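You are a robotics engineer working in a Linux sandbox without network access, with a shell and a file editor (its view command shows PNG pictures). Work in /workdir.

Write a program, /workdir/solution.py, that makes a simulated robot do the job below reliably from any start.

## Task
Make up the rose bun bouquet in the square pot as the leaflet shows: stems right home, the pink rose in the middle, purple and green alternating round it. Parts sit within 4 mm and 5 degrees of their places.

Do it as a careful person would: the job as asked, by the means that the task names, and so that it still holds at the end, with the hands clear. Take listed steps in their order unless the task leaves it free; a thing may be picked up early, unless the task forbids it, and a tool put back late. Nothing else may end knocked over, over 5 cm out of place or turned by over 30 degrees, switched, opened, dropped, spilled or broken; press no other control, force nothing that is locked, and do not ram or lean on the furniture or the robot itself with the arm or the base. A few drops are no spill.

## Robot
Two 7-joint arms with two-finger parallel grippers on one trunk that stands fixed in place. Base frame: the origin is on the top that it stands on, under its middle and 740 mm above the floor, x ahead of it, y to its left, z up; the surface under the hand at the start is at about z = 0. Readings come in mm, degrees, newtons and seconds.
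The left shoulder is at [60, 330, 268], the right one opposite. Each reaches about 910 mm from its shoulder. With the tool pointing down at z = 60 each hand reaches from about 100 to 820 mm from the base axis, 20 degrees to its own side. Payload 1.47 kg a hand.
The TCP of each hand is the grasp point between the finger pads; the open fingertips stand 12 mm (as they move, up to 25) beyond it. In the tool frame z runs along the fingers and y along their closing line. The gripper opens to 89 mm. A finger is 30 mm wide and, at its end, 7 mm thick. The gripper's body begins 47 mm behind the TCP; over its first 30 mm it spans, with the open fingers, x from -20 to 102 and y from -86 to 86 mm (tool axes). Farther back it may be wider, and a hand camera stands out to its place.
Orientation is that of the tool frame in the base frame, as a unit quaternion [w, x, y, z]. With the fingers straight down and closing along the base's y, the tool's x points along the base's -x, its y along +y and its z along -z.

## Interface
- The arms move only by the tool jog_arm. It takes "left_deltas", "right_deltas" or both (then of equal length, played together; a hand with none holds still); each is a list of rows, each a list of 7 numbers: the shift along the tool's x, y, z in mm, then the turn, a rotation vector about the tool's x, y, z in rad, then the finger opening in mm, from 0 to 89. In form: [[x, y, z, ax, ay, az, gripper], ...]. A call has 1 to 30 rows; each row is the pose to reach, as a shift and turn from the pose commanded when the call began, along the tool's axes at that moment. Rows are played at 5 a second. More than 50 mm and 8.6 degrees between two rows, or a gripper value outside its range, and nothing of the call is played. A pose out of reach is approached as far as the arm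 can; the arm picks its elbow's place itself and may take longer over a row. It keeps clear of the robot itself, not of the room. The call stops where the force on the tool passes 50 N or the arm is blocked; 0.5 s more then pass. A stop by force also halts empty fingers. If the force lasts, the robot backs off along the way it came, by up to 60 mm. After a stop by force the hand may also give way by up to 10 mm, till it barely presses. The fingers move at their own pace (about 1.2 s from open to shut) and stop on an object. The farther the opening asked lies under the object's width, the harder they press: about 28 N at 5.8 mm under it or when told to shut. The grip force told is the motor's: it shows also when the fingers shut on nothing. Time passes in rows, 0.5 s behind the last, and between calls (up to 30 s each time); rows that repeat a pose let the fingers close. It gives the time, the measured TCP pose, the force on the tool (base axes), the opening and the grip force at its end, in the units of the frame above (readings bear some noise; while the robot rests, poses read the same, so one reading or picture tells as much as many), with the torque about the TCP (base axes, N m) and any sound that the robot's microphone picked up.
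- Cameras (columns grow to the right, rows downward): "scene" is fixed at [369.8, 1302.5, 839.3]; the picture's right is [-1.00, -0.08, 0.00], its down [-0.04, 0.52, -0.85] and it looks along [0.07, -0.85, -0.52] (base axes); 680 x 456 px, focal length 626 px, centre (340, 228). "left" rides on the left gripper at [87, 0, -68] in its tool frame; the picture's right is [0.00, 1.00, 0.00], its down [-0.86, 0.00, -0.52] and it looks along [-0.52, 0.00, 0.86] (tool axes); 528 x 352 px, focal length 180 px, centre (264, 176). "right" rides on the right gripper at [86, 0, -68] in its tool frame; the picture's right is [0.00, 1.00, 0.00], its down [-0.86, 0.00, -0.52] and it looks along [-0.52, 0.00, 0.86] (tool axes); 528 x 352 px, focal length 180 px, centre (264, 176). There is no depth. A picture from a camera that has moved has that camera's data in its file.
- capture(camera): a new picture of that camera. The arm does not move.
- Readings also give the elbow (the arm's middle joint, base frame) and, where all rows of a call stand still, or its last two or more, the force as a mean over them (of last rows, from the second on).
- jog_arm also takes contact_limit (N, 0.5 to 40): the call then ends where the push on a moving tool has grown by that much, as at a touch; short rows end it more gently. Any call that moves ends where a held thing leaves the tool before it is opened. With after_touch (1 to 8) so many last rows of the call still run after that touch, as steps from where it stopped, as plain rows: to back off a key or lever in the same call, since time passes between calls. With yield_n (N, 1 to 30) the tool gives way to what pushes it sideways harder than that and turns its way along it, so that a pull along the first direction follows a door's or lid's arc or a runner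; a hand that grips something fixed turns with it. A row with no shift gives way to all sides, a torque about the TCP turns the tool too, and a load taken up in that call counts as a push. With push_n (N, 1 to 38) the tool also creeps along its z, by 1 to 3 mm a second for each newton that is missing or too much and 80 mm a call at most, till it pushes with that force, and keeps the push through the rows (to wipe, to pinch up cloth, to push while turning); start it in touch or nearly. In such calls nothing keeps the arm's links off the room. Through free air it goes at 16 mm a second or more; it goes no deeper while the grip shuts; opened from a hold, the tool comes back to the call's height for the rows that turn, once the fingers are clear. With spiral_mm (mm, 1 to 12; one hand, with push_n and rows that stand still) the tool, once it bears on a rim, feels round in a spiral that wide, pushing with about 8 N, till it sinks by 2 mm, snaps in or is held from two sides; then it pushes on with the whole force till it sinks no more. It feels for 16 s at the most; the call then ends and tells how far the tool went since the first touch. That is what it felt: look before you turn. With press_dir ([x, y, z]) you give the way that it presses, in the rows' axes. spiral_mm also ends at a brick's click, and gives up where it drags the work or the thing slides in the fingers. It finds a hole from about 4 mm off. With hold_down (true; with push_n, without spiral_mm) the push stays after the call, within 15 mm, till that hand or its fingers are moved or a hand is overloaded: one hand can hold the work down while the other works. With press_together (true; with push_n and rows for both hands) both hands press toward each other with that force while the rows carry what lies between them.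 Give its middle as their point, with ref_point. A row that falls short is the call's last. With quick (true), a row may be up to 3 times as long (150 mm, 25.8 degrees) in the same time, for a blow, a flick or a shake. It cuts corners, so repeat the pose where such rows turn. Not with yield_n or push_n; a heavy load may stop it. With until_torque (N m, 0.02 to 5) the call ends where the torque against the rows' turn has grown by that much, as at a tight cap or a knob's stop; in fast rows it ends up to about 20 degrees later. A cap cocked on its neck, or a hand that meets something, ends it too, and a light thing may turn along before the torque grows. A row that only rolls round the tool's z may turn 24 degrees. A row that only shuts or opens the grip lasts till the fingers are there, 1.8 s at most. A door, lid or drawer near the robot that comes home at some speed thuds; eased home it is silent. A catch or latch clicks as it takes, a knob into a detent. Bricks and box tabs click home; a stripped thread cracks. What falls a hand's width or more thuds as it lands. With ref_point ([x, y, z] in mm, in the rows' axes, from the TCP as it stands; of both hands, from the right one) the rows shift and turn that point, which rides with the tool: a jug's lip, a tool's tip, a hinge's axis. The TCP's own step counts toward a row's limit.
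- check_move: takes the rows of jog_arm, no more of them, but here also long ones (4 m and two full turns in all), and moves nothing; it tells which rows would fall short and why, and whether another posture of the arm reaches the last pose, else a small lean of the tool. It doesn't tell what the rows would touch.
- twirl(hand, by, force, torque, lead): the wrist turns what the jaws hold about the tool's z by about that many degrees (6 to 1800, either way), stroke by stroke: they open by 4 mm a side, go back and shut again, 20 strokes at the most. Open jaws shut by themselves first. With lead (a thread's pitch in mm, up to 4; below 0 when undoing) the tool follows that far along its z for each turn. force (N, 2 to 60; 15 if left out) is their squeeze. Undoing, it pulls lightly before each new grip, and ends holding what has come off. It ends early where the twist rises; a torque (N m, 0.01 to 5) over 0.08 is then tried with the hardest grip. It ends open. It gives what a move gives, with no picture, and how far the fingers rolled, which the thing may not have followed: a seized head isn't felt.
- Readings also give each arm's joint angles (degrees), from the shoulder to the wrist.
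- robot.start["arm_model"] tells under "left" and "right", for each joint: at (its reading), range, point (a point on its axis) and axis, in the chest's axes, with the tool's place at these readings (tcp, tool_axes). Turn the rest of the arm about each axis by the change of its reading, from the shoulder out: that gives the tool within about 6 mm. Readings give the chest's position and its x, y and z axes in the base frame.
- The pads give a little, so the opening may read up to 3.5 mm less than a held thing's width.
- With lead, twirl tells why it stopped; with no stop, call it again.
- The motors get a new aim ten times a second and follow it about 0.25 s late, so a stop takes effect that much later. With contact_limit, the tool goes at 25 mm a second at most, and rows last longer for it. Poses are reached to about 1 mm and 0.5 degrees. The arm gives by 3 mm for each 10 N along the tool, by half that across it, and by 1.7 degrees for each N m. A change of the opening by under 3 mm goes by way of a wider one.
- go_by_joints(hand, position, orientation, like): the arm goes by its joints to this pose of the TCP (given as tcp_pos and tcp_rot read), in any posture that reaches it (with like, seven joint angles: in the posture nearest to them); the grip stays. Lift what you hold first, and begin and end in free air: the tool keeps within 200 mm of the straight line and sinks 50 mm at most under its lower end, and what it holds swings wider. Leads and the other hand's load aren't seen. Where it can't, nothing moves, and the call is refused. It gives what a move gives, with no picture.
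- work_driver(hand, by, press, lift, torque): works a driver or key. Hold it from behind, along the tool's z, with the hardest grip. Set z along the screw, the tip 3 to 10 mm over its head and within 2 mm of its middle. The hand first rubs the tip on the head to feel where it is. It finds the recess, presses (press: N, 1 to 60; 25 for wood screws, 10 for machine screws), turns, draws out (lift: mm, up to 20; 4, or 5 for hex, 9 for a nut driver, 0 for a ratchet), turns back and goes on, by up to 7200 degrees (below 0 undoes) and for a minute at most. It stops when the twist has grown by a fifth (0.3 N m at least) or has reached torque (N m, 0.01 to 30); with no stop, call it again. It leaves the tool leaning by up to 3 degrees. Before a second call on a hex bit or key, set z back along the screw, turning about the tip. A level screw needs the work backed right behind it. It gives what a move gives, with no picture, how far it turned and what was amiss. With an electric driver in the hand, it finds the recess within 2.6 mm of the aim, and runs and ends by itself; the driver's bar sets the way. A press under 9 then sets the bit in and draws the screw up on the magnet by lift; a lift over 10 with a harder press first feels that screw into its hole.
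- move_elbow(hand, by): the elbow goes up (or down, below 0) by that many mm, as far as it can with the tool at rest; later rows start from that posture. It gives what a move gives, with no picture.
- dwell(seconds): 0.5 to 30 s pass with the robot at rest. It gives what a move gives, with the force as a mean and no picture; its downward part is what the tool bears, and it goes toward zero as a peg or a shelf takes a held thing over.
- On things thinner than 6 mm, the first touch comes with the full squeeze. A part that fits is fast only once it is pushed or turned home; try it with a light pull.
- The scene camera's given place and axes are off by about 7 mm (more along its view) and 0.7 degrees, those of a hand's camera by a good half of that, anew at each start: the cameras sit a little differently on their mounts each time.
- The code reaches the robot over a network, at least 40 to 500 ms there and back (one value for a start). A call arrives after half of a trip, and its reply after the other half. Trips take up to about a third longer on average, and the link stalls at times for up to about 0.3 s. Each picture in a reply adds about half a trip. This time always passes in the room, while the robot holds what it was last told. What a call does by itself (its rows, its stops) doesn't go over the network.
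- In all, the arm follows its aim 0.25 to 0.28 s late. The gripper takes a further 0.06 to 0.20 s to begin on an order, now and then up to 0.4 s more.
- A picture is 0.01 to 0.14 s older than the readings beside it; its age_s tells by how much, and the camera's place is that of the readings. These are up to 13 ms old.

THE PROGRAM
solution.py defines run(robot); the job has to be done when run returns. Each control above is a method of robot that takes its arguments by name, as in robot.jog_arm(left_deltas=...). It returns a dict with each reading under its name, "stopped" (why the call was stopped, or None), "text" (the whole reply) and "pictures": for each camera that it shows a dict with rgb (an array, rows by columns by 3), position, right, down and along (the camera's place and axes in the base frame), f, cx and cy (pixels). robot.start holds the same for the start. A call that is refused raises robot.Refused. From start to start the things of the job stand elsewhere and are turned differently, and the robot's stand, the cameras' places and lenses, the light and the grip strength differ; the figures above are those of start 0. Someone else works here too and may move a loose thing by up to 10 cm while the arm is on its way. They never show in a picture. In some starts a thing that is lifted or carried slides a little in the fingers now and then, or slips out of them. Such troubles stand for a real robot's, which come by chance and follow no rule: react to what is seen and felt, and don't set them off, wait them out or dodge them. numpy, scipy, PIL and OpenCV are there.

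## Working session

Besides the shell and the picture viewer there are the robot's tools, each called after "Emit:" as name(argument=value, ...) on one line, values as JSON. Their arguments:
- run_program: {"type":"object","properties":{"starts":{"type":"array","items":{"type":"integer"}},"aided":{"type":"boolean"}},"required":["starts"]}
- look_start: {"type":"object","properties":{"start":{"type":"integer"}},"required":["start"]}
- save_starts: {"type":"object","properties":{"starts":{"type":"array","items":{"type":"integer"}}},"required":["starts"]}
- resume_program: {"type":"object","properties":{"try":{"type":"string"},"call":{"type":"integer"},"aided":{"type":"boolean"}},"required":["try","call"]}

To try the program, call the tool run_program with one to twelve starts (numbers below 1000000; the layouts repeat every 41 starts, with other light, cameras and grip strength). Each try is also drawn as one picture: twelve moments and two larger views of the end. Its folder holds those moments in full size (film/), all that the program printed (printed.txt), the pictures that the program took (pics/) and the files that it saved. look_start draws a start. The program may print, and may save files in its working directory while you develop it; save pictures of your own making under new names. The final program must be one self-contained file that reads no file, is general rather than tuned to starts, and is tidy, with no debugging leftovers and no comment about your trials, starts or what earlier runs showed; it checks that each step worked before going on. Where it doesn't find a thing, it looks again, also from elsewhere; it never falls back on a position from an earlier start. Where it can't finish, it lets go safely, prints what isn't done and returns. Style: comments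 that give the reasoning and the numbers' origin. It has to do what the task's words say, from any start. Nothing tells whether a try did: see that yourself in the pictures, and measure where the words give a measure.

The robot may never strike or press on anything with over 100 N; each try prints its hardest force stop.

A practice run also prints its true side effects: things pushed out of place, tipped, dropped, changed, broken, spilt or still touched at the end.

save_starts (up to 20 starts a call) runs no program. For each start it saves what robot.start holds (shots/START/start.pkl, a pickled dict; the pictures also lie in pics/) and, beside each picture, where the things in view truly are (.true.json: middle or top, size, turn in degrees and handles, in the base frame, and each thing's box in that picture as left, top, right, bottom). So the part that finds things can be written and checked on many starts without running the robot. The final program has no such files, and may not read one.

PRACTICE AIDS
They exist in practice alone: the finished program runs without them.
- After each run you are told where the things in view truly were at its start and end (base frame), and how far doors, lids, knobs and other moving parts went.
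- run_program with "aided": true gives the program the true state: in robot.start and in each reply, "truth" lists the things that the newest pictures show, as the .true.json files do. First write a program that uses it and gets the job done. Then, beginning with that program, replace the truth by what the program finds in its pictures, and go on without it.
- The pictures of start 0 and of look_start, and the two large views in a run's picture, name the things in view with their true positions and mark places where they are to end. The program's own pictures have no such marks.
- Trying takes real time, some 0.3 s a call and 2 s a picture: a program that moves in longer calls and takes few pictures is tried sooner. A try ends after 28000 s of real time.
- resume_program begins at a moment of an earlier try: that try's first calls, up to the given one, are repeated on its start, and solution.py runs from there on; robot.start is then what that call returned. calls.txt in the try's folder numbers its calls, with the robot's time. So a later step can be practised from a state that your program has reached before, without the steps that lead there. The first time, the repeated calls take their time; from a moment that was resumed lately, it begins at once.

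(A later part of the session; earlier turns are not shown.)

```bash
cd /workdir; ls; wc -l src/*.py *.py; cat build.sh; cat src/a_head.py src/c_solids.py
```

```text
build.sh
caltest.py
crop.py
devbase.py
dump.py
explib.py
lay.py
lib.py
mont.py
ortho.py
pics
runs
shots
solution.py
src
start0
t1.py
t2.py
t3.py
t4.py
t5.py
t6.py
v
x1.py
   111 src/a_head.py
    79 src/c_solids.py
   155 src/d_arm.py
   269 src/e_view.py
   162 src/g_hand.py
    55 caltest.py
     4 crop.py
    51 devbase.py
    10 dump.py
    77 explib.py
    12 lay.py
   776 lib.py
    12 mont.py
    24 ortho.py
   857 solution.py
    16 t1.py
    15 t2.py
    35 t3.py
    22 t4.py
    22 t5.py
    37 t6.py
    30 x1.py
  2831 total
#!/bin/bash
# build.sh [experiment file]
cd /workdir; cat src/[a-z]_*.py > lib.py
if [ -n "$1" ]; then cat lib.py "$@" > solution.py; else cp lib.py solution.py; fi
"""Make up the rose bun bouquet: holder into the pot, four stems, four roses, the pink rose.

Lengths are in mm, angles in radians, places in the base frame unless a comment says otherwise.
"""
import cv2
import numpy as np
from scipy import ndimage
from scipy.optimize import least_squares
from scipy.sparse.csgraph import dijkstra
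from scipy.spatial import cKDTree
from scipy.spatial.transform import Rotation

HANDS = ("left", "right")
UP = np.array([0.0, 0.0, 1.0])
DEG = np.pi / 180


class Trouble(Exception):
    """A step did not work out; the caller looks again and tries anew."""


# ------------------------------------------------------------------ geometry

def unit(v):
    v = np.asarray(v, float)
    return v / np.maximum(np.linalg.norm(v, axis=-1, keepdims=True), 1e-9)


def dist(a, b):
    return np.linalg.norm(np.asarray(a) - b, axis=-1)


def angle_between(a, b):
    return np.arccos(np.clip((unit(a) * unit(b)).sum(-1), -1, 1))


def heading(angle):
    angle = np.asarray(angle, float)
    return np.stack([np.cos(angle), np.sin(angle), 0 * angle], -1)


def turn(vector):
    """Rotation matrix (or a stack of them) from a rotation vector."""
    return Rotation.from_rotvec(vector).as_matrix()


def turn_of(R):
    return Rotation.from_matrix(R).as_rotvec()


def frame(z, x_hint=None):
    """Axes with the given z, and x as near to the hint as may be."""
    z = unit(z)
    if x_hint is None:
        x_hint = np.where(np.abs(z[..., 2:]) > 0.9, [1.0, 0, 0], UP)
    x = unit(x_hint - z * (z * x_hint).sum(-1, keepdims=True))
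    z = np.broadcast_to(z, x.shape)
    return np.stack([x, np.cross(z, x), z], -1)


def pose(p=(0, 0, 0), R=np.eye(3)):
    """4 x 4 pose (or a stack of them)."""
    p, R = np.asarray(p, float), np.asarray(R, float)
    T = np.zeros(np.broadcast_shapes(p.shape[:-1], R.shape[:-2]) + (4, 4))
    T[..., :3, :3], T[..., :3, 3], T[..., 3, 3] = R, p, 1
    return T


def inverse(T):
    R = np.swapaxes(T[..., :3, :3], -1, -2)
    return pose(-(R @ T[..., :3, 3:])[..., 0], R)


def carry(T, points):
    """Points given in the frame T, in the frame that T is given in."""
    points = np.asarray(points, float)
    if points.ndim == 1:
        return T[..., :3, :3] @ points + T[..., :3, 3]
    return points @ np.swapaxes(T[..., :3, :3], -1, -2) + T[..., None, :3, 3]


def shifted(T, by):
    return pose(T[..., :3, 3] + by, T[..., :3, :3])


def ring(radius, z, n=48):
    return heading(np.arange(n) * 2 * np.pi / n) * radius + z * UP


def lathe(*profile):
    """Points on a convex body of revolution, from (z, radius) pairs."""
    return np.vstack([ring(r, z, 48 if r > 6 else 16) for z, r in profile])


def square(half_x, half_y, z, corner=0.0):
    """Points round a rectangle with rounded corners."""
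    arc = heading(np.linspace(0, np.pi / 2, 5))[:, :2] * corner + [half_x - corner, half_y - corner]
    xy = np.vstack([arc * s for s in ((1, 1), (-1, 1), (-1, -1), (1, -1))])
    return np.c_[xy, np.full(len(xy), z)]


def chain(a, b, n, radius):
    """n balls (x, y, z, radius) from a to b."""
    return np.c_[np.linspace(a, b, n), np.full(n, radius)]


def carry_balls(T, balls):
    centres = carry(T, balls[:, :3])
    return np.concatenate([centres, np.broadcast_to(balls[:, 3:], centres.shape[:-1] + (1,))], -1)


# ------------------------------------------------------------------ obstacles
# The robot and what it holds are sets of balls; an obstacle tells its distance from points.

FAR = 40.0  # clearances beyond this are all as good as each other


class Box:
    def __init__(self, T, half):
        self.T, self.half = T, np.asarray(half, float)
        reach = np.abs(T[:3, :3]) @ self.half
        self.low, self.high = T[:3, 3] - reach, T[:3, 3] + reach

    def excess(self, local):
        return np.abs(local) - self.half

    def distance(self, points):
        d = self.excess((points - self.T[:3, 3]) @ self.T[:3, :3])
        return np.linalg.norm(np.maximum(d, 0), axis=1) + np.minimum(d.max(1), 0)


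class Cylinder(Box):
    """Round the z axis of T, from z0 to z1."""

    def __init__(self, T, z0, z1, radius):
        super().__init__(T @ pose(UP * (z0 + z1) / 2), (radius, radius, (z1 - z0) / 2))

    def excess(self, local):
        return np.c_[np.hypot(local[:, 0], local[:, 1]), np.abs(local[:, 2])] - self.half[1:]


class Convex:
    """What lies behind all the planes (normal, offset); one plane makes a half space."""

    def __init__(self, normals, offsets, corners=None):
        self.normals, self.offsets = np.array(normals, float), np.array(offsets, float)
        self.low = np.full(3, -1e5) if corners is None else corners.min(0)
        self.high = np.full(3, 1e5) if corners is None else corners.max(0)

    def distance(self, points):
        return (points @ self.normals.T - self.offsets).max(1)


class Balls:
    def __init__(self, balls):
        self.centres, self.radii = balls[:, :3], balls[:, 3]
        self.low = (self.centres - balls[:, 3:]).min(0)
        self.high = (self.centres + balls[:, 3:]).max(0)
        self.tree = cKDTree(self.centres) if np.ptp(self.radii) == 0 else None

    def distance(self, points):
        if self.tree is not None:
            return self.tree.query(points)[0] - self.radii[0]
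        squares = ((points ** 2).sum(1)[:, None] - 2 * points @ self.centres.T
                   + (self.centres ** 2).sum(1))
        return (np.sqrt(np.maximum(squares, 0)) - self.radii).min(1)


def rod(a, b, radius):
    a = np.array(a, float)
    return Cylinder(pose(a, frame(b - a)), 0, dist(a, b), radius)


def clearance(balls, solids):
    """Least distance of each set of balls (n, m, 4) from the solids, FAR at the most."""
    n, m = balls.shape[:2]
    least = np.full((n, m), FAR)
    if n == 0 or m == 0:
        return np.full(n, FAR)
    centres, radii = balls[..., :3], balls[..., 3]
    low = (centres - balls[..., 3:]).min(0) - FAR
    high = (centres + balls[..., 3:]).max(0) + FAR
    for solid in solids:
        near = np.flatnonzero(((low < solid.high) & (high > solid.low)).all(1))
        if len(near):
            d = solid.distance(centres[:, near].reshape(-1, 3)).reshape(n, -1) - radii[:, near]
            least[:, near] = np.minimum(least[:, near], d)
    return least.min(1)
```

```bash
cd /workdir; cat src/d_arm.py src/g_hand.py
```

```text
# ------------------------------------------------------------------ the robot's body
# Sizes come from the data sheet and from pictures of one arm taken by the other.

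OPEN = 89.0
CAMERA = pose([86.5, 0, -67.5],
              Rotation.from_matrix(np.array([[0, 1, 0], [-0.856, 0, -0.517],
                                             [-0.517, 0, 0.856]]).T).as_matrix())

# The mast between the arms: foot, plate, leaning pole, head.
MAST = [Cylinder(pose(), 0, 75, 55), Box(pose([-20, 0, 85]), (95, 34, 20)),
        rod([-5, 0, 100], [-150, 0, 720], 24), Box(pose([-110, 0, 820]), (130, 90, 130))]

# Balls on the left arm's links 1 to 6 with all joints at zero, from its foot; the right arm is
# its mirror image.
LINK_BALLS = [
    [(0, -10, 268, 62)],
    [(0, -82, 268, 56), (0, -85, 330, 50), (0, -72, 392, 54), (0, -8, 405, 58)],
    [(3, 0, 470, 54), (30, 0, 525, 56), (52, -10, 561, 58)],
    [(52, 75, 561, 56), (20, 75, 615, 52), (-15, 62, 660, 54), (-25, 0, 675, 58)],
    [(-25, 0, 745, 52), (-25, 30, 800, 48), (-25, 62, 850, 44), (-25, 62, 904, 50)],
    [(-25, 0, 904, 52), (-65, 0, 893, 50), (-101, 0, 890, 52), (-101, 0, 945, 45)]]


def finger_tip(width):
    """How far the tips stand beyond the TCP: the fingers swing on links 55 mm long."""
    return np.sqrt(55 ** 2 - (width / 2 - 9) ** 2) - 30.0


def hand_balls(width):
    """The gripper at this opening, in its tool frame."""
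    tip, inner = finger_tip(width), width / 2
    joint = np.array([inner + 10, tip - 46])
    knee = np.array([np.interp(width, [0, 50, OPEN], [46, 67, 80]),
                     np.interp(width, [0, 50, OPEN], [-42, -52, -67])])
    side = [(x, inner + 3.6, tip - back, 3.8) for x in (-12, -4, 4, 12)
            for back in (3.5, 11, 19, 27, 35)]
    side += [(x, inner + 7, tip, 0) for x in (-15, 15)] + [(x, inner, tip, 0) for x in (-15, 15)]
    side += [(x, inner + 9, tip - back, 5.5) for x in (-4, 4) for back in (16, 26, 36)]
    side += [(x, *joint, 10) for x in (-7, 7)] + [(0, *knee, 11), (0, *(joint + knee) / 2, 11)]
    side += [(x, y, -63, 18) for x in (-7, 18) for y in (12, 37)]
    side += [(2, 23, -90, 34), (0, 18, -125, 39), (0, 42, -163, 13)]
    middle = [(0, 0, -165, 42), (-44, 0, -90, 22), (-44, 0, -110, 22),
              (94, 0, -82, 22), (70, 0, -101, 12), (50, 0, -114, 12)]
    return np.vstack([side, np.multiply(side, [1, -1, 1, 1]), middle])


class Arm:
    """Kinematics of one arm from the model in robot.start; all methods take stacks."""

    def __init__(self, start, hand):
        model, chest = start["arm_model"][hand], np.array(start["chest position"], float)
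        self.low, self.high = np.radians(model["range"]).T
        self.points, self.axes = np.array(model["point"]) + chest, unit(model["axis"])
        self.tool = pose(model["tcp"] + chest,
                         Rotation.from_matrix(np.transpose(model["tool_axes"])).as_matrix())
        # Restate the model with all joints at zero, where LINK_BALLS are given.
        links = self.links(-np.radians([model["at"]]))[0]
        self.points = np.array([carry(T, p) for T, p in zip(links, self.points)])
        self.axes = np.array([T[:3, :3] @ a for T, a in zip(links, self.axes)])
        self.tool = links[6] @ self.tool
        self.foot = self.points[0] * [1, 1, 0]
        self.link_balls = [np.multiply(b, [1, np.sign(self.foot[1]), 1, 1]) + np.r_[self.foot, 0]
                           for b in LINK_BALLS]
        self.column = [Cylinder(pose(self.foot), 0, 250, 52), Cylinder(pose(self.foot), 0, 22, 68),
                       Box(pose(self.foot + [-75, 0, 35]), (35, 35, 35))]
        # A table of elbow-up postures gives the numerical solver its first guesses.
        rng = np.random.default_rng(0)
        q = rng.uniform(self.low + 0.15, self.high - 0.15, (80000, 7))
        q[:, 1], q[:, 2] = rng.uniform(-1.3, 1.6, len(q)), rng.normal(0, 0.3, len(q))
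        T = self.forward(q)
        useful = (T[:, 2, 3] > -50) & (T[:, 2, 3] < 600) & (T[:, 2, 2] < 0.5)
        self.guesses, self.guess_tree = q[useful], cKDTree(self.key(T[useful]))

    @staticmethod
    def key(T):
        return np.c_[T[:, :3, 3] - 200 * T[:, :3, 2], 200 * T[:, :3, 2], 120 * T[:, :3, 0]]

    def links(self, q):
        """(n, 7, 4, 4): how each link has moved from the model's posture."""
        T, out = np.eye(4), []
        for i, (axis, point) in enumerate(zip(self.axes, self.points)):
            K = np.cross(np.eye(3), axis)
            s, c = np.sin(q[:, i, None, None]), np.cos(q[:, i, None, None])
            R = np.eye(3) + s * K + (1 - c) * (K @ K)
            T = T @ pose(point - R @ point, R)
            out.append(T)
        return np.stack(out, 1)

    def forward(self, q):
        return self.links(np.atleast_2d(q))[:, 6] @ self.tool

    def track(self, T, q, rounds=12):
        """Postures near q that reach the poses T, and which of them do."""
        q = np.array(q, float)
        live = np.arange(len(q))
        error = np.zeros(len(q))
        for k in range(rounds + 1):
            links = self.links(q[live])
            now = links[:, 6] @ self.tool
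            # 300 mm of shift weigh as much as a radian of turn.
            e = np.c_[(T[live, :3, 3] - now[:, :3, 3]) / 300,
                      turn_of(T[live, :3, :3] @ now[:, :3, :3].swapaxes(1, 2))]
            error[live] = np.linalg.norm(e, axis=1)
            go_on = error[live] > 5e-4
            if k == rounds or not go_on.any():
                break
            live, links, now, e = live[go_on], links[go_on], now[go_on], e[go_on]
            axes = (links[..., :3, :3] @ self.axes[..., None])[..., 0]
            points = (links[..., :3, :3] @ self.points[..., None])[..., 0] + links[..., :3, 3]
            Jt = np.concatenate([np.cross(axes, now[:, None, :3, 3] - points) / 300, axes], 2)
            # A joint near its limit is left to rest; the spare seventh joint takes over.
            ease = np.clip(self.margins(q[live]) / 0.3, 0.05, 1)[..., None]
            step = (ease * Jt @ np.linalg.solve(Jt.swapaxes(1, 2) @ (ease * Jt) + 0.001 * np.eye(6),
                                                e[..., None]))[..., 0]
            step *= np.minimum(1, 0.5 / np.abs(step).max(1))[:, None]
            q[live] = np.clip(q[live] + step, self.low + 0.07, self.high - 0.07)
        return q, error < 2e-3

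    def margins(self, q):
        return np.minimum(q - self.low, self.high - q)

    def postures(self, T, tries=3):
        """Postures that reach the poses T: (index of the pose, posture) for each one found."""
        index = np.repeat(np.arange(len(T)), tries)
        if not len(T):
            return index, np.zeros((0, 7))
        nearest = self.guess_tree.query(self.key(T), tries)[1].ravel()
        q, ok = self.track(T[index], self.guesses[nearest], 18)
        return index[ok], q[ok]

    def in_reach(self, T):
        """A cheap test: the wrist's axis lies 247 mm behind the TCP, within 725 of the shoulder."""
        return dist(T[:, :3, 3] - 247 * T[:, :3, 2], self.points[0]) < 724

    def awkwardness(self, q):
        """Cost of a posture: elbow swung aside, a joint near its limit, the arm stretched out."""
        tight = np.maximum(0.3 - self.margins(q), 0)
        return (2 * np.maximum(np.abs(q[:, 2]) - 0.3, 0) + 8 * tight.sum(1)
                + 3 * np.maximum(0.9 - q[:, 3], 0) + 2 * np.maximum(0.35 - np.abs(q[:, 5]), 0))

    def balls(self, q):
        """(n, m, 4) balls of the links, from the shoulder out."""
        links = self.links(np.atleast_2d(q))
        return np.concatenate([carry_balls(links[:, i], b)
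                               for i, b in enumerate(self.link_balls)], 1)

    def own_clearance(self, links, hand):
        """Of the hand (balls) and the forearm from this arm's own column and upper arm."""
        hand = hand[:, hand[0, :, 3] > 9]
        outer = np.concatenate([links[:, 12:], hand], 1)
        gaps = (np.linalg.norm(hand[:, :, None, :3] - links[:, None, :8, :3], axis=3)
                - hand[:, :, None, 3] - links[:, None, :8, 3])
        return np.minimum(clearance(outer, self.column), gaps.min((1, 2)))


# ------------------------------------------------------------------ moving

class Hand:
    """One arm with its gripper and camera. Poses are in the frame that the cameras report."""

    def __init__(self, robot, name, room):
        self.robot, self.name, self.room = robot, name, room
        self.arm = Arm(robot.start, name)
        self.camera = Camera(robot.start["pictures"][name])
        self.other = None
        self.load = None  # balls of what it holds, in the tool frame
        self.offsets, self.offset = [], np.zeros(3)
        self.read(robot.start)
        self.opening = min(self.width, OPEN)
        self.first_view = self.view_of(robot.start["pictures"][name])

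    def read(self, reply):
        w, x, y, z = reply[self.name + "_tcp_rot"]
        self.reading = pose(reply[self.name + "_tcp_pos"], Rotation.from_quat([x, y, z, w]).as_matrix())
        self.q = np.radians(reply[self.name + "_joint angles"])
        self.width = reply[self.name + "_width"]
        self.force = np.array(reply[self.name + "_ft_force"])

    @property
    def T(self):
        return shifted(self.reading, self.offset)

    def view_of(self, picture):
        # An arm's TCP reading is off by a steady 2 mm or so against its camera's place.
        view = View(picture, self.camera, self.width)
        self.offsets.append(view.tool[:3, 3] - self.reading[:3, 3])
        self.offset = np.median(self.offsets, axis=0)
        return view

    def look(self):
        return self.view_of(self.robot.capture(camera=self.name)["pictures"][self.name])

    def balls(self, width=None, load=None):
        balls = hand_balls(self.width if width is None else width)
        return balls if load is None else np.vstack([balls, load])

    def body(self, q):
        """This arm in a posture, as obstacles for the other."""
        hand = hand_balls(OPEN)
        balls = np.vstack([self.arm.balls(q)[0], carry_balls(self.arm.forward(q)[0], hand[hand[:, 3] > 5])])
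        return self.arm.column + [Balls(balls + [0, 0, 0, 15])]

    def clearances(self, q, balls, solids):
        """For postures q: the clearance of the hand (balls), and that of the links."""
        links, hand = self.arm.balls(q), carry_balls(shifted(self.arm.forward(q), self.offset), balls)
        return (clearance(hand, solids),
                np.minimum(clearance(links, solids), self.arm.own_clearance(links, hand)))

    def jog(self, poses, opening=None, **options):
        """Play the poses as rows. Returns why the call was stopped, or None."""
        if opening is not None:
            self.opening = float(np.clip(opening, 0, OPEN))
        steps = inverse(self.T) @ np.array(poses)
        rows = np.c_[steps[:, :3, 3], turn_of(steps[:, :3, :3]), np.full(len(steps), self.opening)]
        try:
            reply = self.robot.jog_arm(**{self.name + "_deltas": rows.tolist()}, **options)
        except self.robot.Refused as refusal:
            raise Trouble(f"a move of the {self.name} hand was refused: {refusal}")
        self.read(reply)
        return reply["stopped"]

    def line(self, goal, step=25.0, **options):
        """Go straight to the pose. Returns why the call was stopped, or None."""
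        start = self.T
        shift, spin = goal[:3, 3] - start[:3, 3], turn_of(goal[:3, :3] @ start[:3, :3].T)
        n = int(np.clip(np.ceil(max(np.linalg.norm(shift) / step, np.linalg.norm(spin) / 0.1)), 1, 30))
        share = np.arange(1, n + 1)[:, None] / n
        return self.jog(pose(start[:3, 3] + share * shift, turn(share * spin) @ start[:3, :3]), **options)

    def reach(self, goal, step=25.0, **options):
        """Go straight to the pose, and make sure of being there."""
        stopped = self.line(goal, step, **options)
        miss = inverse(goal) @ self.T
        if stopped or np.linalg.norm(miss[:3, 3]) > 3 or np.linalg.norm(turn_of(miss[:3, :3])) > 2.5 * DEG:
            raise Trouble(f"the {self.name} hand fell short ({stopped or 'out of reach'})")

    def grip(self, opening):
        """Move the fingers and wait for them."""
        self.jog([self.T] * 2, opening)

    def route(self, goal, solids):
        """Postures that lead to the goal by straight moves of the joints, clear of the solids.

        A road map of random postures is searched, and only the legs that are wanted get checked.
        """
        balls = self.balls(load=self.load)
        ends = np.array([self.q, goal])
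        tips = self.arm.forward(ends)[:, :3, 3]
        hand_room, link_room = self.clearances(ends, balls, solids)

        def free(q):
            # 25 mm all round, but no more than the ends have while the tool is near them.
            hand, links = self.clearances(q, balls, solids)
            away = dist(self.arm.forward(q)[:, None, :3, 3], tips)
            away += 60 * np.abs(q[:, None] - ends).max(2)
            return ((hand > np.minimum((hand_room - 1.5 + 0.12 * away).min(1), 25))
                    & (links > np.minimum((link_room - 3 + 0.03 * away).min(1), 10)))

        weights = np.array([1.3, 1.3, 1, 1, 0.5, 0.5, 0.25])
        rng = np.random.default_rng(len(self.offsets))
        nodes, blocked, checked = ends, set(), set()
        for spread in (0, 0.25, 0.5, 0.9):
            if spread:
                q = ends[0] + rng.uniform(-0.1, 1.1, (150, 1)).clip(0, 1) * (ends[1] - ends[0])
                q += spread * rng.normal(size=q.shape) * [1, 0.8, 0.5, 0.8, 1, 1, 1]
                q[:, 1] -= 0.5 * spread  # leaning back lifts the hand
                q = np.clip(q, self.arm.low + 0.12, self.arm.high - 0.12)
                nodes = np.vstack([nodes, q[free(q)][:70]])
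            cost = dist(nodes[:, None] * weights, nodes * weights) + 0.15
            for i, j in blocked:
                cost[i, j] = 0
            for _ in range(150):
                before = dijkstra(cost, indices=1, return_predecessors=True)[1]
                if before[0] < 0:
                    break
                path = [0]
                while path[-1] != 1:
                    path.append(before[path[-1]])
                for i, j in zip(path, path[1:]):
                    if (i, j) not in checked:
                        n = 3 + int(np.linalg.norm((nodes[i] - nodes[j]) * weights) / 0.03)
                        q = np.linspace(nodes[i], nodes[j], n)[1:-1]
                        if not (free(q[len(q) // 8::6]).all() and free(q).all()):
                            blocked |= {(i, j), (j, i)}
                            cost[i, j] = cost[j, i] = 0
                            break
                        checked.add((i, j))
                else:
                    return nodes[path[1:]]
        raise Trouble(f"no free way for the {self.name} arm")

    def legs(self, a, b):
        """Split a move of the joints till each leg keeps well within go_by_joints' bounds."""
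        tips = self.arm.forward(np.linspace(a, b, 13))[:, :3, 3]
        if (dist(tips, np.linspace(tips[0], tips[-1], 13)).max() < 110
                and tips[:, 2].min() > min(tips[0, 2], tips[-1, 2]) - 30):
            return [b]
        return self.legs(a, (a + b) / 2) + self.legs((a + b) / 2, b)

    def go(self, goal):
        """Bring the arm into the posture by a free way."""
        if np.abs(goal - self.q).max() < 0.3 * DEG:
            return
        for q in self.route(goal, self.room.solids() + self.other.body(self.other.q)):
            for leg in self.legs(self.q, q):
                T = self.arm.forward(leg)[0]
                x, y, z, w = Rotation.from_matrix(T[:3, :3]).as_quat().tolist()
                try:
                    reply = self.robot.go_by_joints(hand=self.name, position=T[:3, 3].tolist(),
                                                    orientation=[w, x, y, z], like=np.degrees(leg).tolist())
                except self.robot.Refused as refusal:
                    raise Trouble(f"a move of the {self.name} arm was refused: {refusal}")
                self.read(reply)
                if reply["stopped"]:
                    raise Trouble(f"the {self.name} arm was stopped: {reply['stopped']}")
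```

```bash
cd /workdir; cat src/e_view.py; cat devbase.py x1.py
```

```text
# ------------------------------------------------------------------ pictures

def ramp(x, zero, one):
    return np.clip((x - zero) / (one - zero), 0, 1)


# Colours are told by a = ln(red / green) and b = ln(blue / green), which shading leaves alone.
# With the wood balanced to WOOD, white lies at (0.04, -0.11), the stems' green at (-0.57, -0.62),
# the green roses at (-0.15, -1.5), pink at (0.56, 0.02) and purple at (0.32, 0.42).
WOOD = np.array([0.27, -0.50])
LIKENESS = {
    "wood": lambda a, b, g: ramp(a - b, 0.38, 0.52) * ramp(a, 0.04, 0.12) * ramp(b, -0.14, -0.24)
    * ramp(g, 25, 40),
    "stem": lambda a, b, g: ramp(a, -0.05, -0.25) * ramp(b - 1.1 * a, -0.85, -0.55),
    "green": lambda a, b, g: ramp(b - 1.1 * a, -0.55, -0.9) * ramp(a, 0.12, 0.0),
    "pink": lambda a, b, g: ramp(a, 0.25, 0.42) * ramp(b, -0.3, -0.15) * ramp(a - b, 0.15, 0.32),
    "purple": lambda a, b, g: ramp(b, 0.05, 0.22) * ramp(a - b, 0.32, 0.15) * ramp(a, 0.03, 0.13),
    "white": lambda a, b, g: ramp(a - b, 0.55, 0.35) * ramp(a, -0.2, -0.08) * ramp(g, 45, 75)}


class Camera:
    """What is learnt about one camera: its colour cast and how it really sits on its mount."""

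    def __init__(self, picture):
        a, b, g = chroma(picture["rgb"], (0, 0))
        wood = (a - b > 0.45) & (a > 0.05) & (g > 40) & (g < 200)
        self.cast = np.median([a[wood], b[wood]], axis=1) - WOOD if wood.sum() > 2000 else (0, 0)
        self.mount = np.eye(4)


def chroma(rgb, cast):
    r, g, b = cv2.split(cv2.GaussianBlur(rgb.astype(np.float32), (0, 0), 0.6) + 4)
    return np.log(r / g) - float(cast[0]), np.log(b / g) - float(cast[1]), g


def sample(image, uv):
    """The image's values at pixel places uv (..., 2); zero outside it."""
    flat = np.clip(uv.reshape(-1, 2), -1e4, 1e4).astype(np.float32)
    rows = np.resize(flat, (len(flat) // 1024 + 1, 1024, 2))
    values = cv2.remap(image, rows, None, cv2.INTER_LINEAR)
    return values.reshape((-1,) + image.shape[2:])[:len(flat)].reshape(uv.shape[:-1] + image.shape[2:])


def hand_outline(width):
    """Convex pieces of the gripper that its own camera sees, in the tool frame."""
    def block(x, y, z):
        return np.array(np.meshgrid(x, y, z)).reshape(3, -1).T

    tip, inner = finger_tip(width), width / 2
    side = [block((-16, 16), (inner, inner + 7), (tip - 42, tip)),
            block((-10, 10), (inner, inner + 14), (tip - 42, tip - 11)),
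            np.vstack([block((-16, 16), (inner + 2, inner + 19), (tip - 38,)),
                       block((-16, 16), (0.6 * inner - 8, inner + 55), (-55,))])]
    return side + [p * [1, -1, 1] for p in side] + [block((-24, 36), (-55, 55), (-75, -46))]


class View:
    """One picture with its camera; width is the opening of the hand that carries it."""

    def __init__(self, picture, camera, width=None):
        axes = np.column_stack([picture["right"], picture["down"], picture["along"]])
        self.told = pose(picture["position"], Rotation.from_matrix(axes).as_matrix())
        self.tool = self.told @ inverse(CAMERA)
        self.rgb, self.camera, self.width = picture["rgb"], camera, width
        # Pixel centres lie on whole numbers, half a pixel off the given centre's count.
        self.f, self.centre = picture["f"], np.array([picture["cx"], picture["cy"]]) - 0.5
        self.maps, self.masked_for = {}, None

    @property
    def T(self):
        return self.told @ self.camera.mount

    @property
    def eye(self):
        return self.T[:3, 3]

    def local(self, points):
        T = self.T
        return (points - T[:3, 3]) @ T[:3, :3]

    def project(self, points):
        p = self.local(points)
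        return p[..., :2] / np.maximum(p[..., 2:], 1e-3) * self.f + self.centre

    def on_level(self, uv, z=0.0):
        """Where the rays through the pixels uv meet the level plane at height z."""
        T = self.T
        rays = np.c_[(uv - self.centre) / self.f, np.ones(len(uv))] @ T[:3, :3].T
        return T[:3, 3] + rays * (z - T[2, 3]) / np.minimum(rays[:, 2:], -1e-3)

    def like(self, colour):
        """0 to 1 for each pixel: how much it looks like that colour."""
        if colour not in self.maps:
            like = LIKENESS[colour](*chroma(self.rgb, self.camera.cast))
            self.maps[colour] = (255 * like).astype(np.uint8)
        return self.maps[colour].astype(np.float32) / 255

    def clear(self):
        """1 where the picture shows the room, 0 on its rim and on the camera's own gripper."""
        if self.masked_for is not self.camera.mount:
            mask = np.ones(self.rgb.shape[:2], np.uint8)
            if self.width is not None:
                for piece in hand_outline(self.width):
                    fill(mask, self.project(carry(self.tool, piece)), 0)
            self.mask = cv2.erode(mask, np.ones((5, 5), np.uint8), borderValue=0)
            self.masked_for = self.camera.mount
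        return self.mask


def fill(image, uv, value):
    hull = cv2.convexHull(np.clip(uv * 8, -2e5, 2e5).astype(np.int32))
    cv2.fillConvexPoly(image, hull, value, shift=3)


def table_matches(views, cell=1.5):
    """Pixel pairs (view, uv, view, uv) that show the same spot of the table's grain.

    The pictures are laid flat on the table first, so that their patches look alike.
    """
    eyes = np.array([v.eye for v in views])
    low, high = eyes.min(0) - 400, eyes.max(0) + 400
    grid = np.dstack(np.meshgrid(np.arange(low[0], high[0], cell), np.arange(low[1], high[1], cell), 0))
    flat = []
    for v in views:
        uv = v.project(grid).astype(np.float32)
        grey = cv2.remap(np.log(v.rgb[..., 1].astype(np.float32) + 8), uv, None, cv2.INTER_CUBIC)
        grain = cv2.GaussianBlur(grey, (0, 0), 1) - cv2.GaussianBlur(grey, (0, 0), 5)
        wood = ((v.like("wood") > 0.3) & (v.clear() > 0)).astype(np.uint8)
        wood = cv2.remap(wood, uv, None, cv2.INTER_NEAREST) * (dist(grid, v.eye) < 1.7 * v.eye[2])
        flat.append((np.clip(128 + 500 * grain, 0, 255).astype(np.uint8),
                     cv2.erode(wood, np.ones((25, 25), np.uint8))))
    pairs = []
    for i, (image, wood) in enumerate(flat):
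        for j, (other, other_wood) in enumerate(flat[:i]):
            if not (wood & other_wood).any():
                continue
            a = cv2.goodFeaturesToTrack(image, 120, 0.05, 12, mask=wood & other_wood, blockSize=15)
            if a is None:
                continue
            b, found, unlike = cv2.calcOpticalFlowPyrLK(image, other, a, None, winSize=(25, 25),
                                                        maxLevel=2)
            good = (found[:, 0] == 1) & (unlike[:, 0] < 16)
            if good.sum() >= 4:
                a, b = (grid[0, 0] + np.c_[p[good, 0] * cell, np.zeros(good.sum())] for p in (a, b))
                pairs.append((views[i], views[i].project(a), views[j], views[j].project(b)))
    return pairs


def calibrate(views):
    """Find how the hand cameras sit on their mounts: the table's grain must agree in all views.

    Returns the number of spots that agree within 0.6 mm for each camera.
    """
    cameras = list(dict.fromkeys(v.camera for v in views))
    x = np.concatenate([np.r_[c.mount[:3, 3], 300 * turn_of(c.mount[:3, :3])] for c in cameras])

    def misfit(x):
        for camera, m in zip(cameras, x.reshape(-1, 6)):
            camera.mount = pose(m[:3], turn(m[3:] / 300))
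        # The last terms hold weakly to the told place, which is good to some 4 mm.
        return np.concatenate([(v.on_level(a) - w.on_level(b))[:, :2].ravel()
                               for v, a, w, b in pairs] + [x / 20])

    for scale in (2.0, 0.4):
        pairs = table_matches(views)
        x = least_squares(misfit, x, loss="cauchy", f_scale=scale, max_nfev=25).x
        misfit(x)
    return {c: sum((dist(v.on_level(a), w.on_level(b)) < 0.6).sum()
                   for v, a, w, b in pairs if c in (v.camera, w.camera)) for c in cameras}


# ------------------------------------------------------------------ fitting a shape to pictures

def outline(view, pieces, hiders=(), spacing=2.0):
    """Points on the outline of a union of convex pieces: places, pixels and outward normals.

    Points on or behind the hiders (convex pieces too) or the gripper are left out.
    """
    hulls = []
    for piece in list(pieces) + list(hiders):
        if view.local(piece)[:, 2].min() < 15:
            hulls.append(None)
            continue
        uv = view.project(piece)
        order = cv2.convexHull(uv.astype(np.float32), returnPoints=False)[:, 0]
        sides = np.roll(uv[order], -1, 0) - uv[order]
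        normals = unit(np.c_[sides[:, 1], -sides[:, 0]])
        hulls.append((piece[order], uv[order], normals, np.linalg.norm(sides, axis=1)))
    found = [(np.zeros((0, 3)), np.zeros((0, 2)), np.zeros((0, 2)))]
    for i, hull in enumerate(hulls[:len(pieces)]):
        if hull is None or hull[3].sum() > 5000:
            continue
        corners, _, normals, lengths = hull
        ends = np.cumsum(lengths)
        at = np.arange(spacing / 2, ends[-1], spacing)
        side = np.searchsorted(ends, at)
        back = ((ends[side] - at) / lengths[side])[:, None]
        places = back * corners[side] + (1 - back) * corners[(side + 1) % len(corners)]
        uv, normals = view.project(places), normals[side]
        keep = sample(view.clear(), uv) > 0
        for j, other in enumerate(hulls):
            if j != i and other is not None:
                # An edge needs some free pixels outside it to be measured.
                beyond = (uv + 1.5 * normals) @ other[2].T - (other[1] * other[2]).sum(1)
                keep &= beyond.max(1) > (1.0 if j < len(pieces) else 2.5)
        found.append((places[keep], uv[keep], normals[keep]))
    return [np.concatenate(part) for part in zip(*found)]


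def find_edges(view, colour, uv, normals, reach):
    """How far out along each normal (pixels) the colour ends, and whether it clearly does."""
    steps = np.arange(-reach - 4, reach + 4.01, 0.5)
    lines = uv[:, None] + steps[:, None] * normals[:, None]
    like = sample(view.like(colour), lines)
    drop = ndimage.correlate1d(like, [1, 1, 1, 0, 0, 0, -1, -1, -1], axis=1, mode="nearest") / 3
    best = 8 + (drop - 0.25 * np.abs(steps) / (reach + 1))[:, 8:-8].argmax(1)
    rows = np.arange(len(uv))[:, None]
    clear = (drop[rows[:, 0], best] > 0.35) & (sample(view.clear(), lines)[rows[:, 0], best + 2] > 0)
    # Likeness is not linear in a blurred edge; the steepest change of the raw colour is.
    # Brightness counts less than hue there, since the wood's grain is mostly brightness.
    rgb = sample(view.rgb.astype(np.float32), lines)
    rgb -= 0.6 * rgb.mean(2, keepdims=True)
    change = rgb[rows[:, 0], best + 4] - rgb[rows[:, 0], best - 2]
    slope = np.gradient((rgb * change[:, None]).sum(2), axis=1)
    peak = best - 2 + slope[rows, best[:, None] + np.arange(-2, 4)].argmax(1)
    window = peak[:, None] + np.arange(-2, 3)
    weight = np.maximum(slope[rows, window] - 0.4 * slope[rows, peak[:, None]], 1e-9)
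    return (weight * steps[window]).sum(1) / weight.sum(1), clear


def fit(views, pieces, colour, T, slack, reaches=(6, 4, 3, 2, 2), hiders=(), prior=None):
    """Move the shape from pose T till its outline lies on the colour's edges in all the views.

    slack: how far it may be expected to shift (mm) and turn along its own axes, from the prior.
    Returns the pose, the share of the outline that found its edge, and how many points did.
    """
    prior = T if prior is None else prior
    stiffness = np.diag(1 / np.square(slack))
    share = count = 0
    for reach in reaches:
        rows, gaps, total = [], [], 0
        placed = [carry(T, piece) for piece in pieces]
        for view in views:
            places, uv, normals = outline(view, placed, hiders)
            total += len(uv)
            if not len(uv):
                continue
            gap, clear = find_edges(view, colour, uv, normals, reach)
            p, n = view.local(places[clear]), normals[clear]
            pull = np.c_[n, -(n * p[:, :2]).sum(1) / p[:, 2]] * view.f / p[:, 2:]
            pull = pull @ view.T[:3, :3].T @ T[:3, :3]
            rows.append(np.c_[pull, np.cross(carry(inverse(T), places[clear]), pull)])
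            gaps.append(gap[clear])
        if sum(map(len, gaps)) < 8:
            return T, 0.0, 0
        J, gap = np.concatenate(rows), np.concatenate(gaps)
        off = inverse(T) @ prior
        off = np.r_[off[:3, 3], turn_of(off[:3, :3])]
        step = np.zeros(6)
        for scale in np.geomspace(reach, max(reach / 4, 0.5), 5):
            weight = 1 / (1 + ((gap - J @ step) / scale) ** 2) ** 2
            step = np.linalg.solve(J.T * weight @ J + stiffness,
                                   J.T @ (weight * gap) + stiffness @ off)
        T = T @ pose(step[:3], turn(step[3:]))
        count = int((np.abs(gap - J @ step) < 1.2).sum())
        share = count / total
    return T, share, count



import pickle,time
np.set_printoptions(suppress=True,precision=2,linewidth=170)
class Logged:
    def __init__(s,r,verbose=True): s.r=r; s.start=r.start; s.Refused=r.Refused; s.log=[]; s.tag=''; s.last=r.start; s.truth=r.start.get('truth'); s.verbose=verbose
    def __getattr__(s,k):
        f=getattr(s.r,k)
        def g(**kw):
            r=f(**kw)
            if r.get('truth'): s.truth=r['truth']
            if k=='capture': s.log.append(dict(tag=s.tag,h=kw['camera'],pic=r['pictures'][kw['camera']],rd={a:b for a,b in s.last.items() if a not in('pictures','truth','arm_model')},truth=r.get('truth')))
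            elif k!='check_move':
                s.last=r
                h=kw.get('hand') or ('left' if 'left_deltas' in kw else 'right')
                extra=[l for l in r['text'].split('\n') if not l.startswith(('time','left_','right_','chest','left joints','right joints'))]
                if s.verbose and (k!='go_by_joints' or extra): print('  ',k,h,r[h+'_tcp_pos'],'F',r[h+'_ft_force'],'w',r[h+'_width'],r[h+'_finger_force'],{a:b for a,b in kw.items() if 'delt' not in a and a not in('position','orientation','like')} or '',extra or '')
            return r
        return g
    def save(s): pickle.dump(s.log,open('log.pkl','wb'))
class TruthRoom:
    def __init__(s,truth):
        s.S=[Convex([UP],[0])]+MAST
        for t in truth:
            T=pose(t['centre'],turn(UP*t['yaw']*DEG)); h=np.array(t['size'])/2
            if t['name']=='leaflet':
                n=T[:3,1]*np.sign(T[:3,1]@T[:3,3]); s.S.append(Convex([-n],[-(n@T[:3,3]+120)]))
            if 'cupped' in t['name'] and t['tilt']>10: s.S.append(Cylinder(T,-20,40,62))
            elif 'holder' in t['name']: s.S+= [Cylinder(T,-82,45,80),Cylinder(T,0,82,28)]
            else: s.S.append(Box(T,h))
    def solids(s): return s.S
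def look_from(eye,target,down):
    a=unit(np.array(target,float)-eye); d=unit(np.array(down,float)-a*np.dot(a,down))
    return pose(eye,np.column_stack([np.cross(d,a),d,a]))@inverse(CAMERA)
def goto(h,Ts,need=12):
    Ts=shifted(np.array(Ts).reshape(-1,4,4),-h.offset)
    i,q=h.arm.postures(Ts,6)
    if len(q):
        a,b=h.clearances(q,h.balls(load=h.load),h.room.solids()+h.other.body(h.other.q))
        c=h.arm.awkwardness(q)+np.abs(q-h.q).sum(1)*.2+1e3*((a<need)|(b<3))+i*.1
        for k in np.argsort(c)[:3]:
            if c[k]<1e3:
                try: h.go(q[k]); return True
                except Trouble as e: print(e)
    print('cannot go',Ts[0,:3,3]); return False
def setup(robot,room=None):
    R=Logged(robot); room=room or TruthRoom(robot.start['truth'])
    L,Rt=[Hand(R,n,room) for n in HANDS]; L.other=Rt;Rt.other=L
    return R,L,Rt
def shot(h,eye,tg,downs,tag):
    h.robot.tag=tag
    if goto(h,[look_from(np.array(eye,float),tg,d) for d in np.array(downs).reshape(-1,3)]): return h.look()
def run(robot):
    R,L,G=setup(robot)
    V=[]
    for eye,tg,az in [([300,-50,420],[300,-50,0],60),([350,-200,400],[300,-100,0],120),([250,-250,380],[300,-100,0],-60),([200,-150,350],[350,-100,0],0)]:
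        V.append(shot(G,eye,tg,heading(az*DEG),'cal'))
    C=np.array([399,-222,29.])
    for az in (0,90,180,270):
        for r,z in((150,110),(80,190)):
            d=heading(az*DEG); shot(G,C+d*r+UP*z,C,[-d+UP,d-UP],'rose')
    goto(G,pose([300,-480,400],frame(-UP,heading(2.5))))
    for eye,tg,az in [([250,100,420],[250,100,0],-30),([300,0,400],[300,0,0],-90),([350,200,400],[300,100,0],160),([200,200,350],[350,100,0],-30)]:
        V.append(shot(L,eye,tg,heading(az*DEG),'cal'))
    H=np.array([278,321,0.])
    for az in (163+45,163+135,163+90,163-45,163-90,163-135):
        d=heading(az*DEG)
        for r,z,t in((140,190,60),(170,120,90),(90,240,40)):
            shot(L,H+d*r+UP*z,H+UP*t,[-d+UP,d-UP,np.cross(d,UP),-np.cross(d,UP)],'holder')
    P=np.array([264,85,0.])
    for az in (-51,39,-6,-96):
        d=heading(az*DEG)
        for r,z,t in((160,150,40),(60,230,40)):
            shot(L,P+d*r+UP*z,P+UP*t,[-d+UP,d-UP],'pot')
    S=np.array([503,478,15.])
    for az in (0,90,180,135):
        d=heading(az*DEG); shot(L,S+d*70+UP*140,S,[-d,d],'stem')
    S=np.array([452,179,80.])
    for az in (-90,-140,-40):
        d=heading(az*DEG); shot(L,S+d*150+UP*60,S,[-d+UP,np.cross(d,UP),-np.cross(d,UP)],'stem2')
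    R.save()
    t=time.time();print(calibrate([v for v in V if v]),time.time()-t,L.camera.mount,G.camera.mount,L.offset,G.offset)
```

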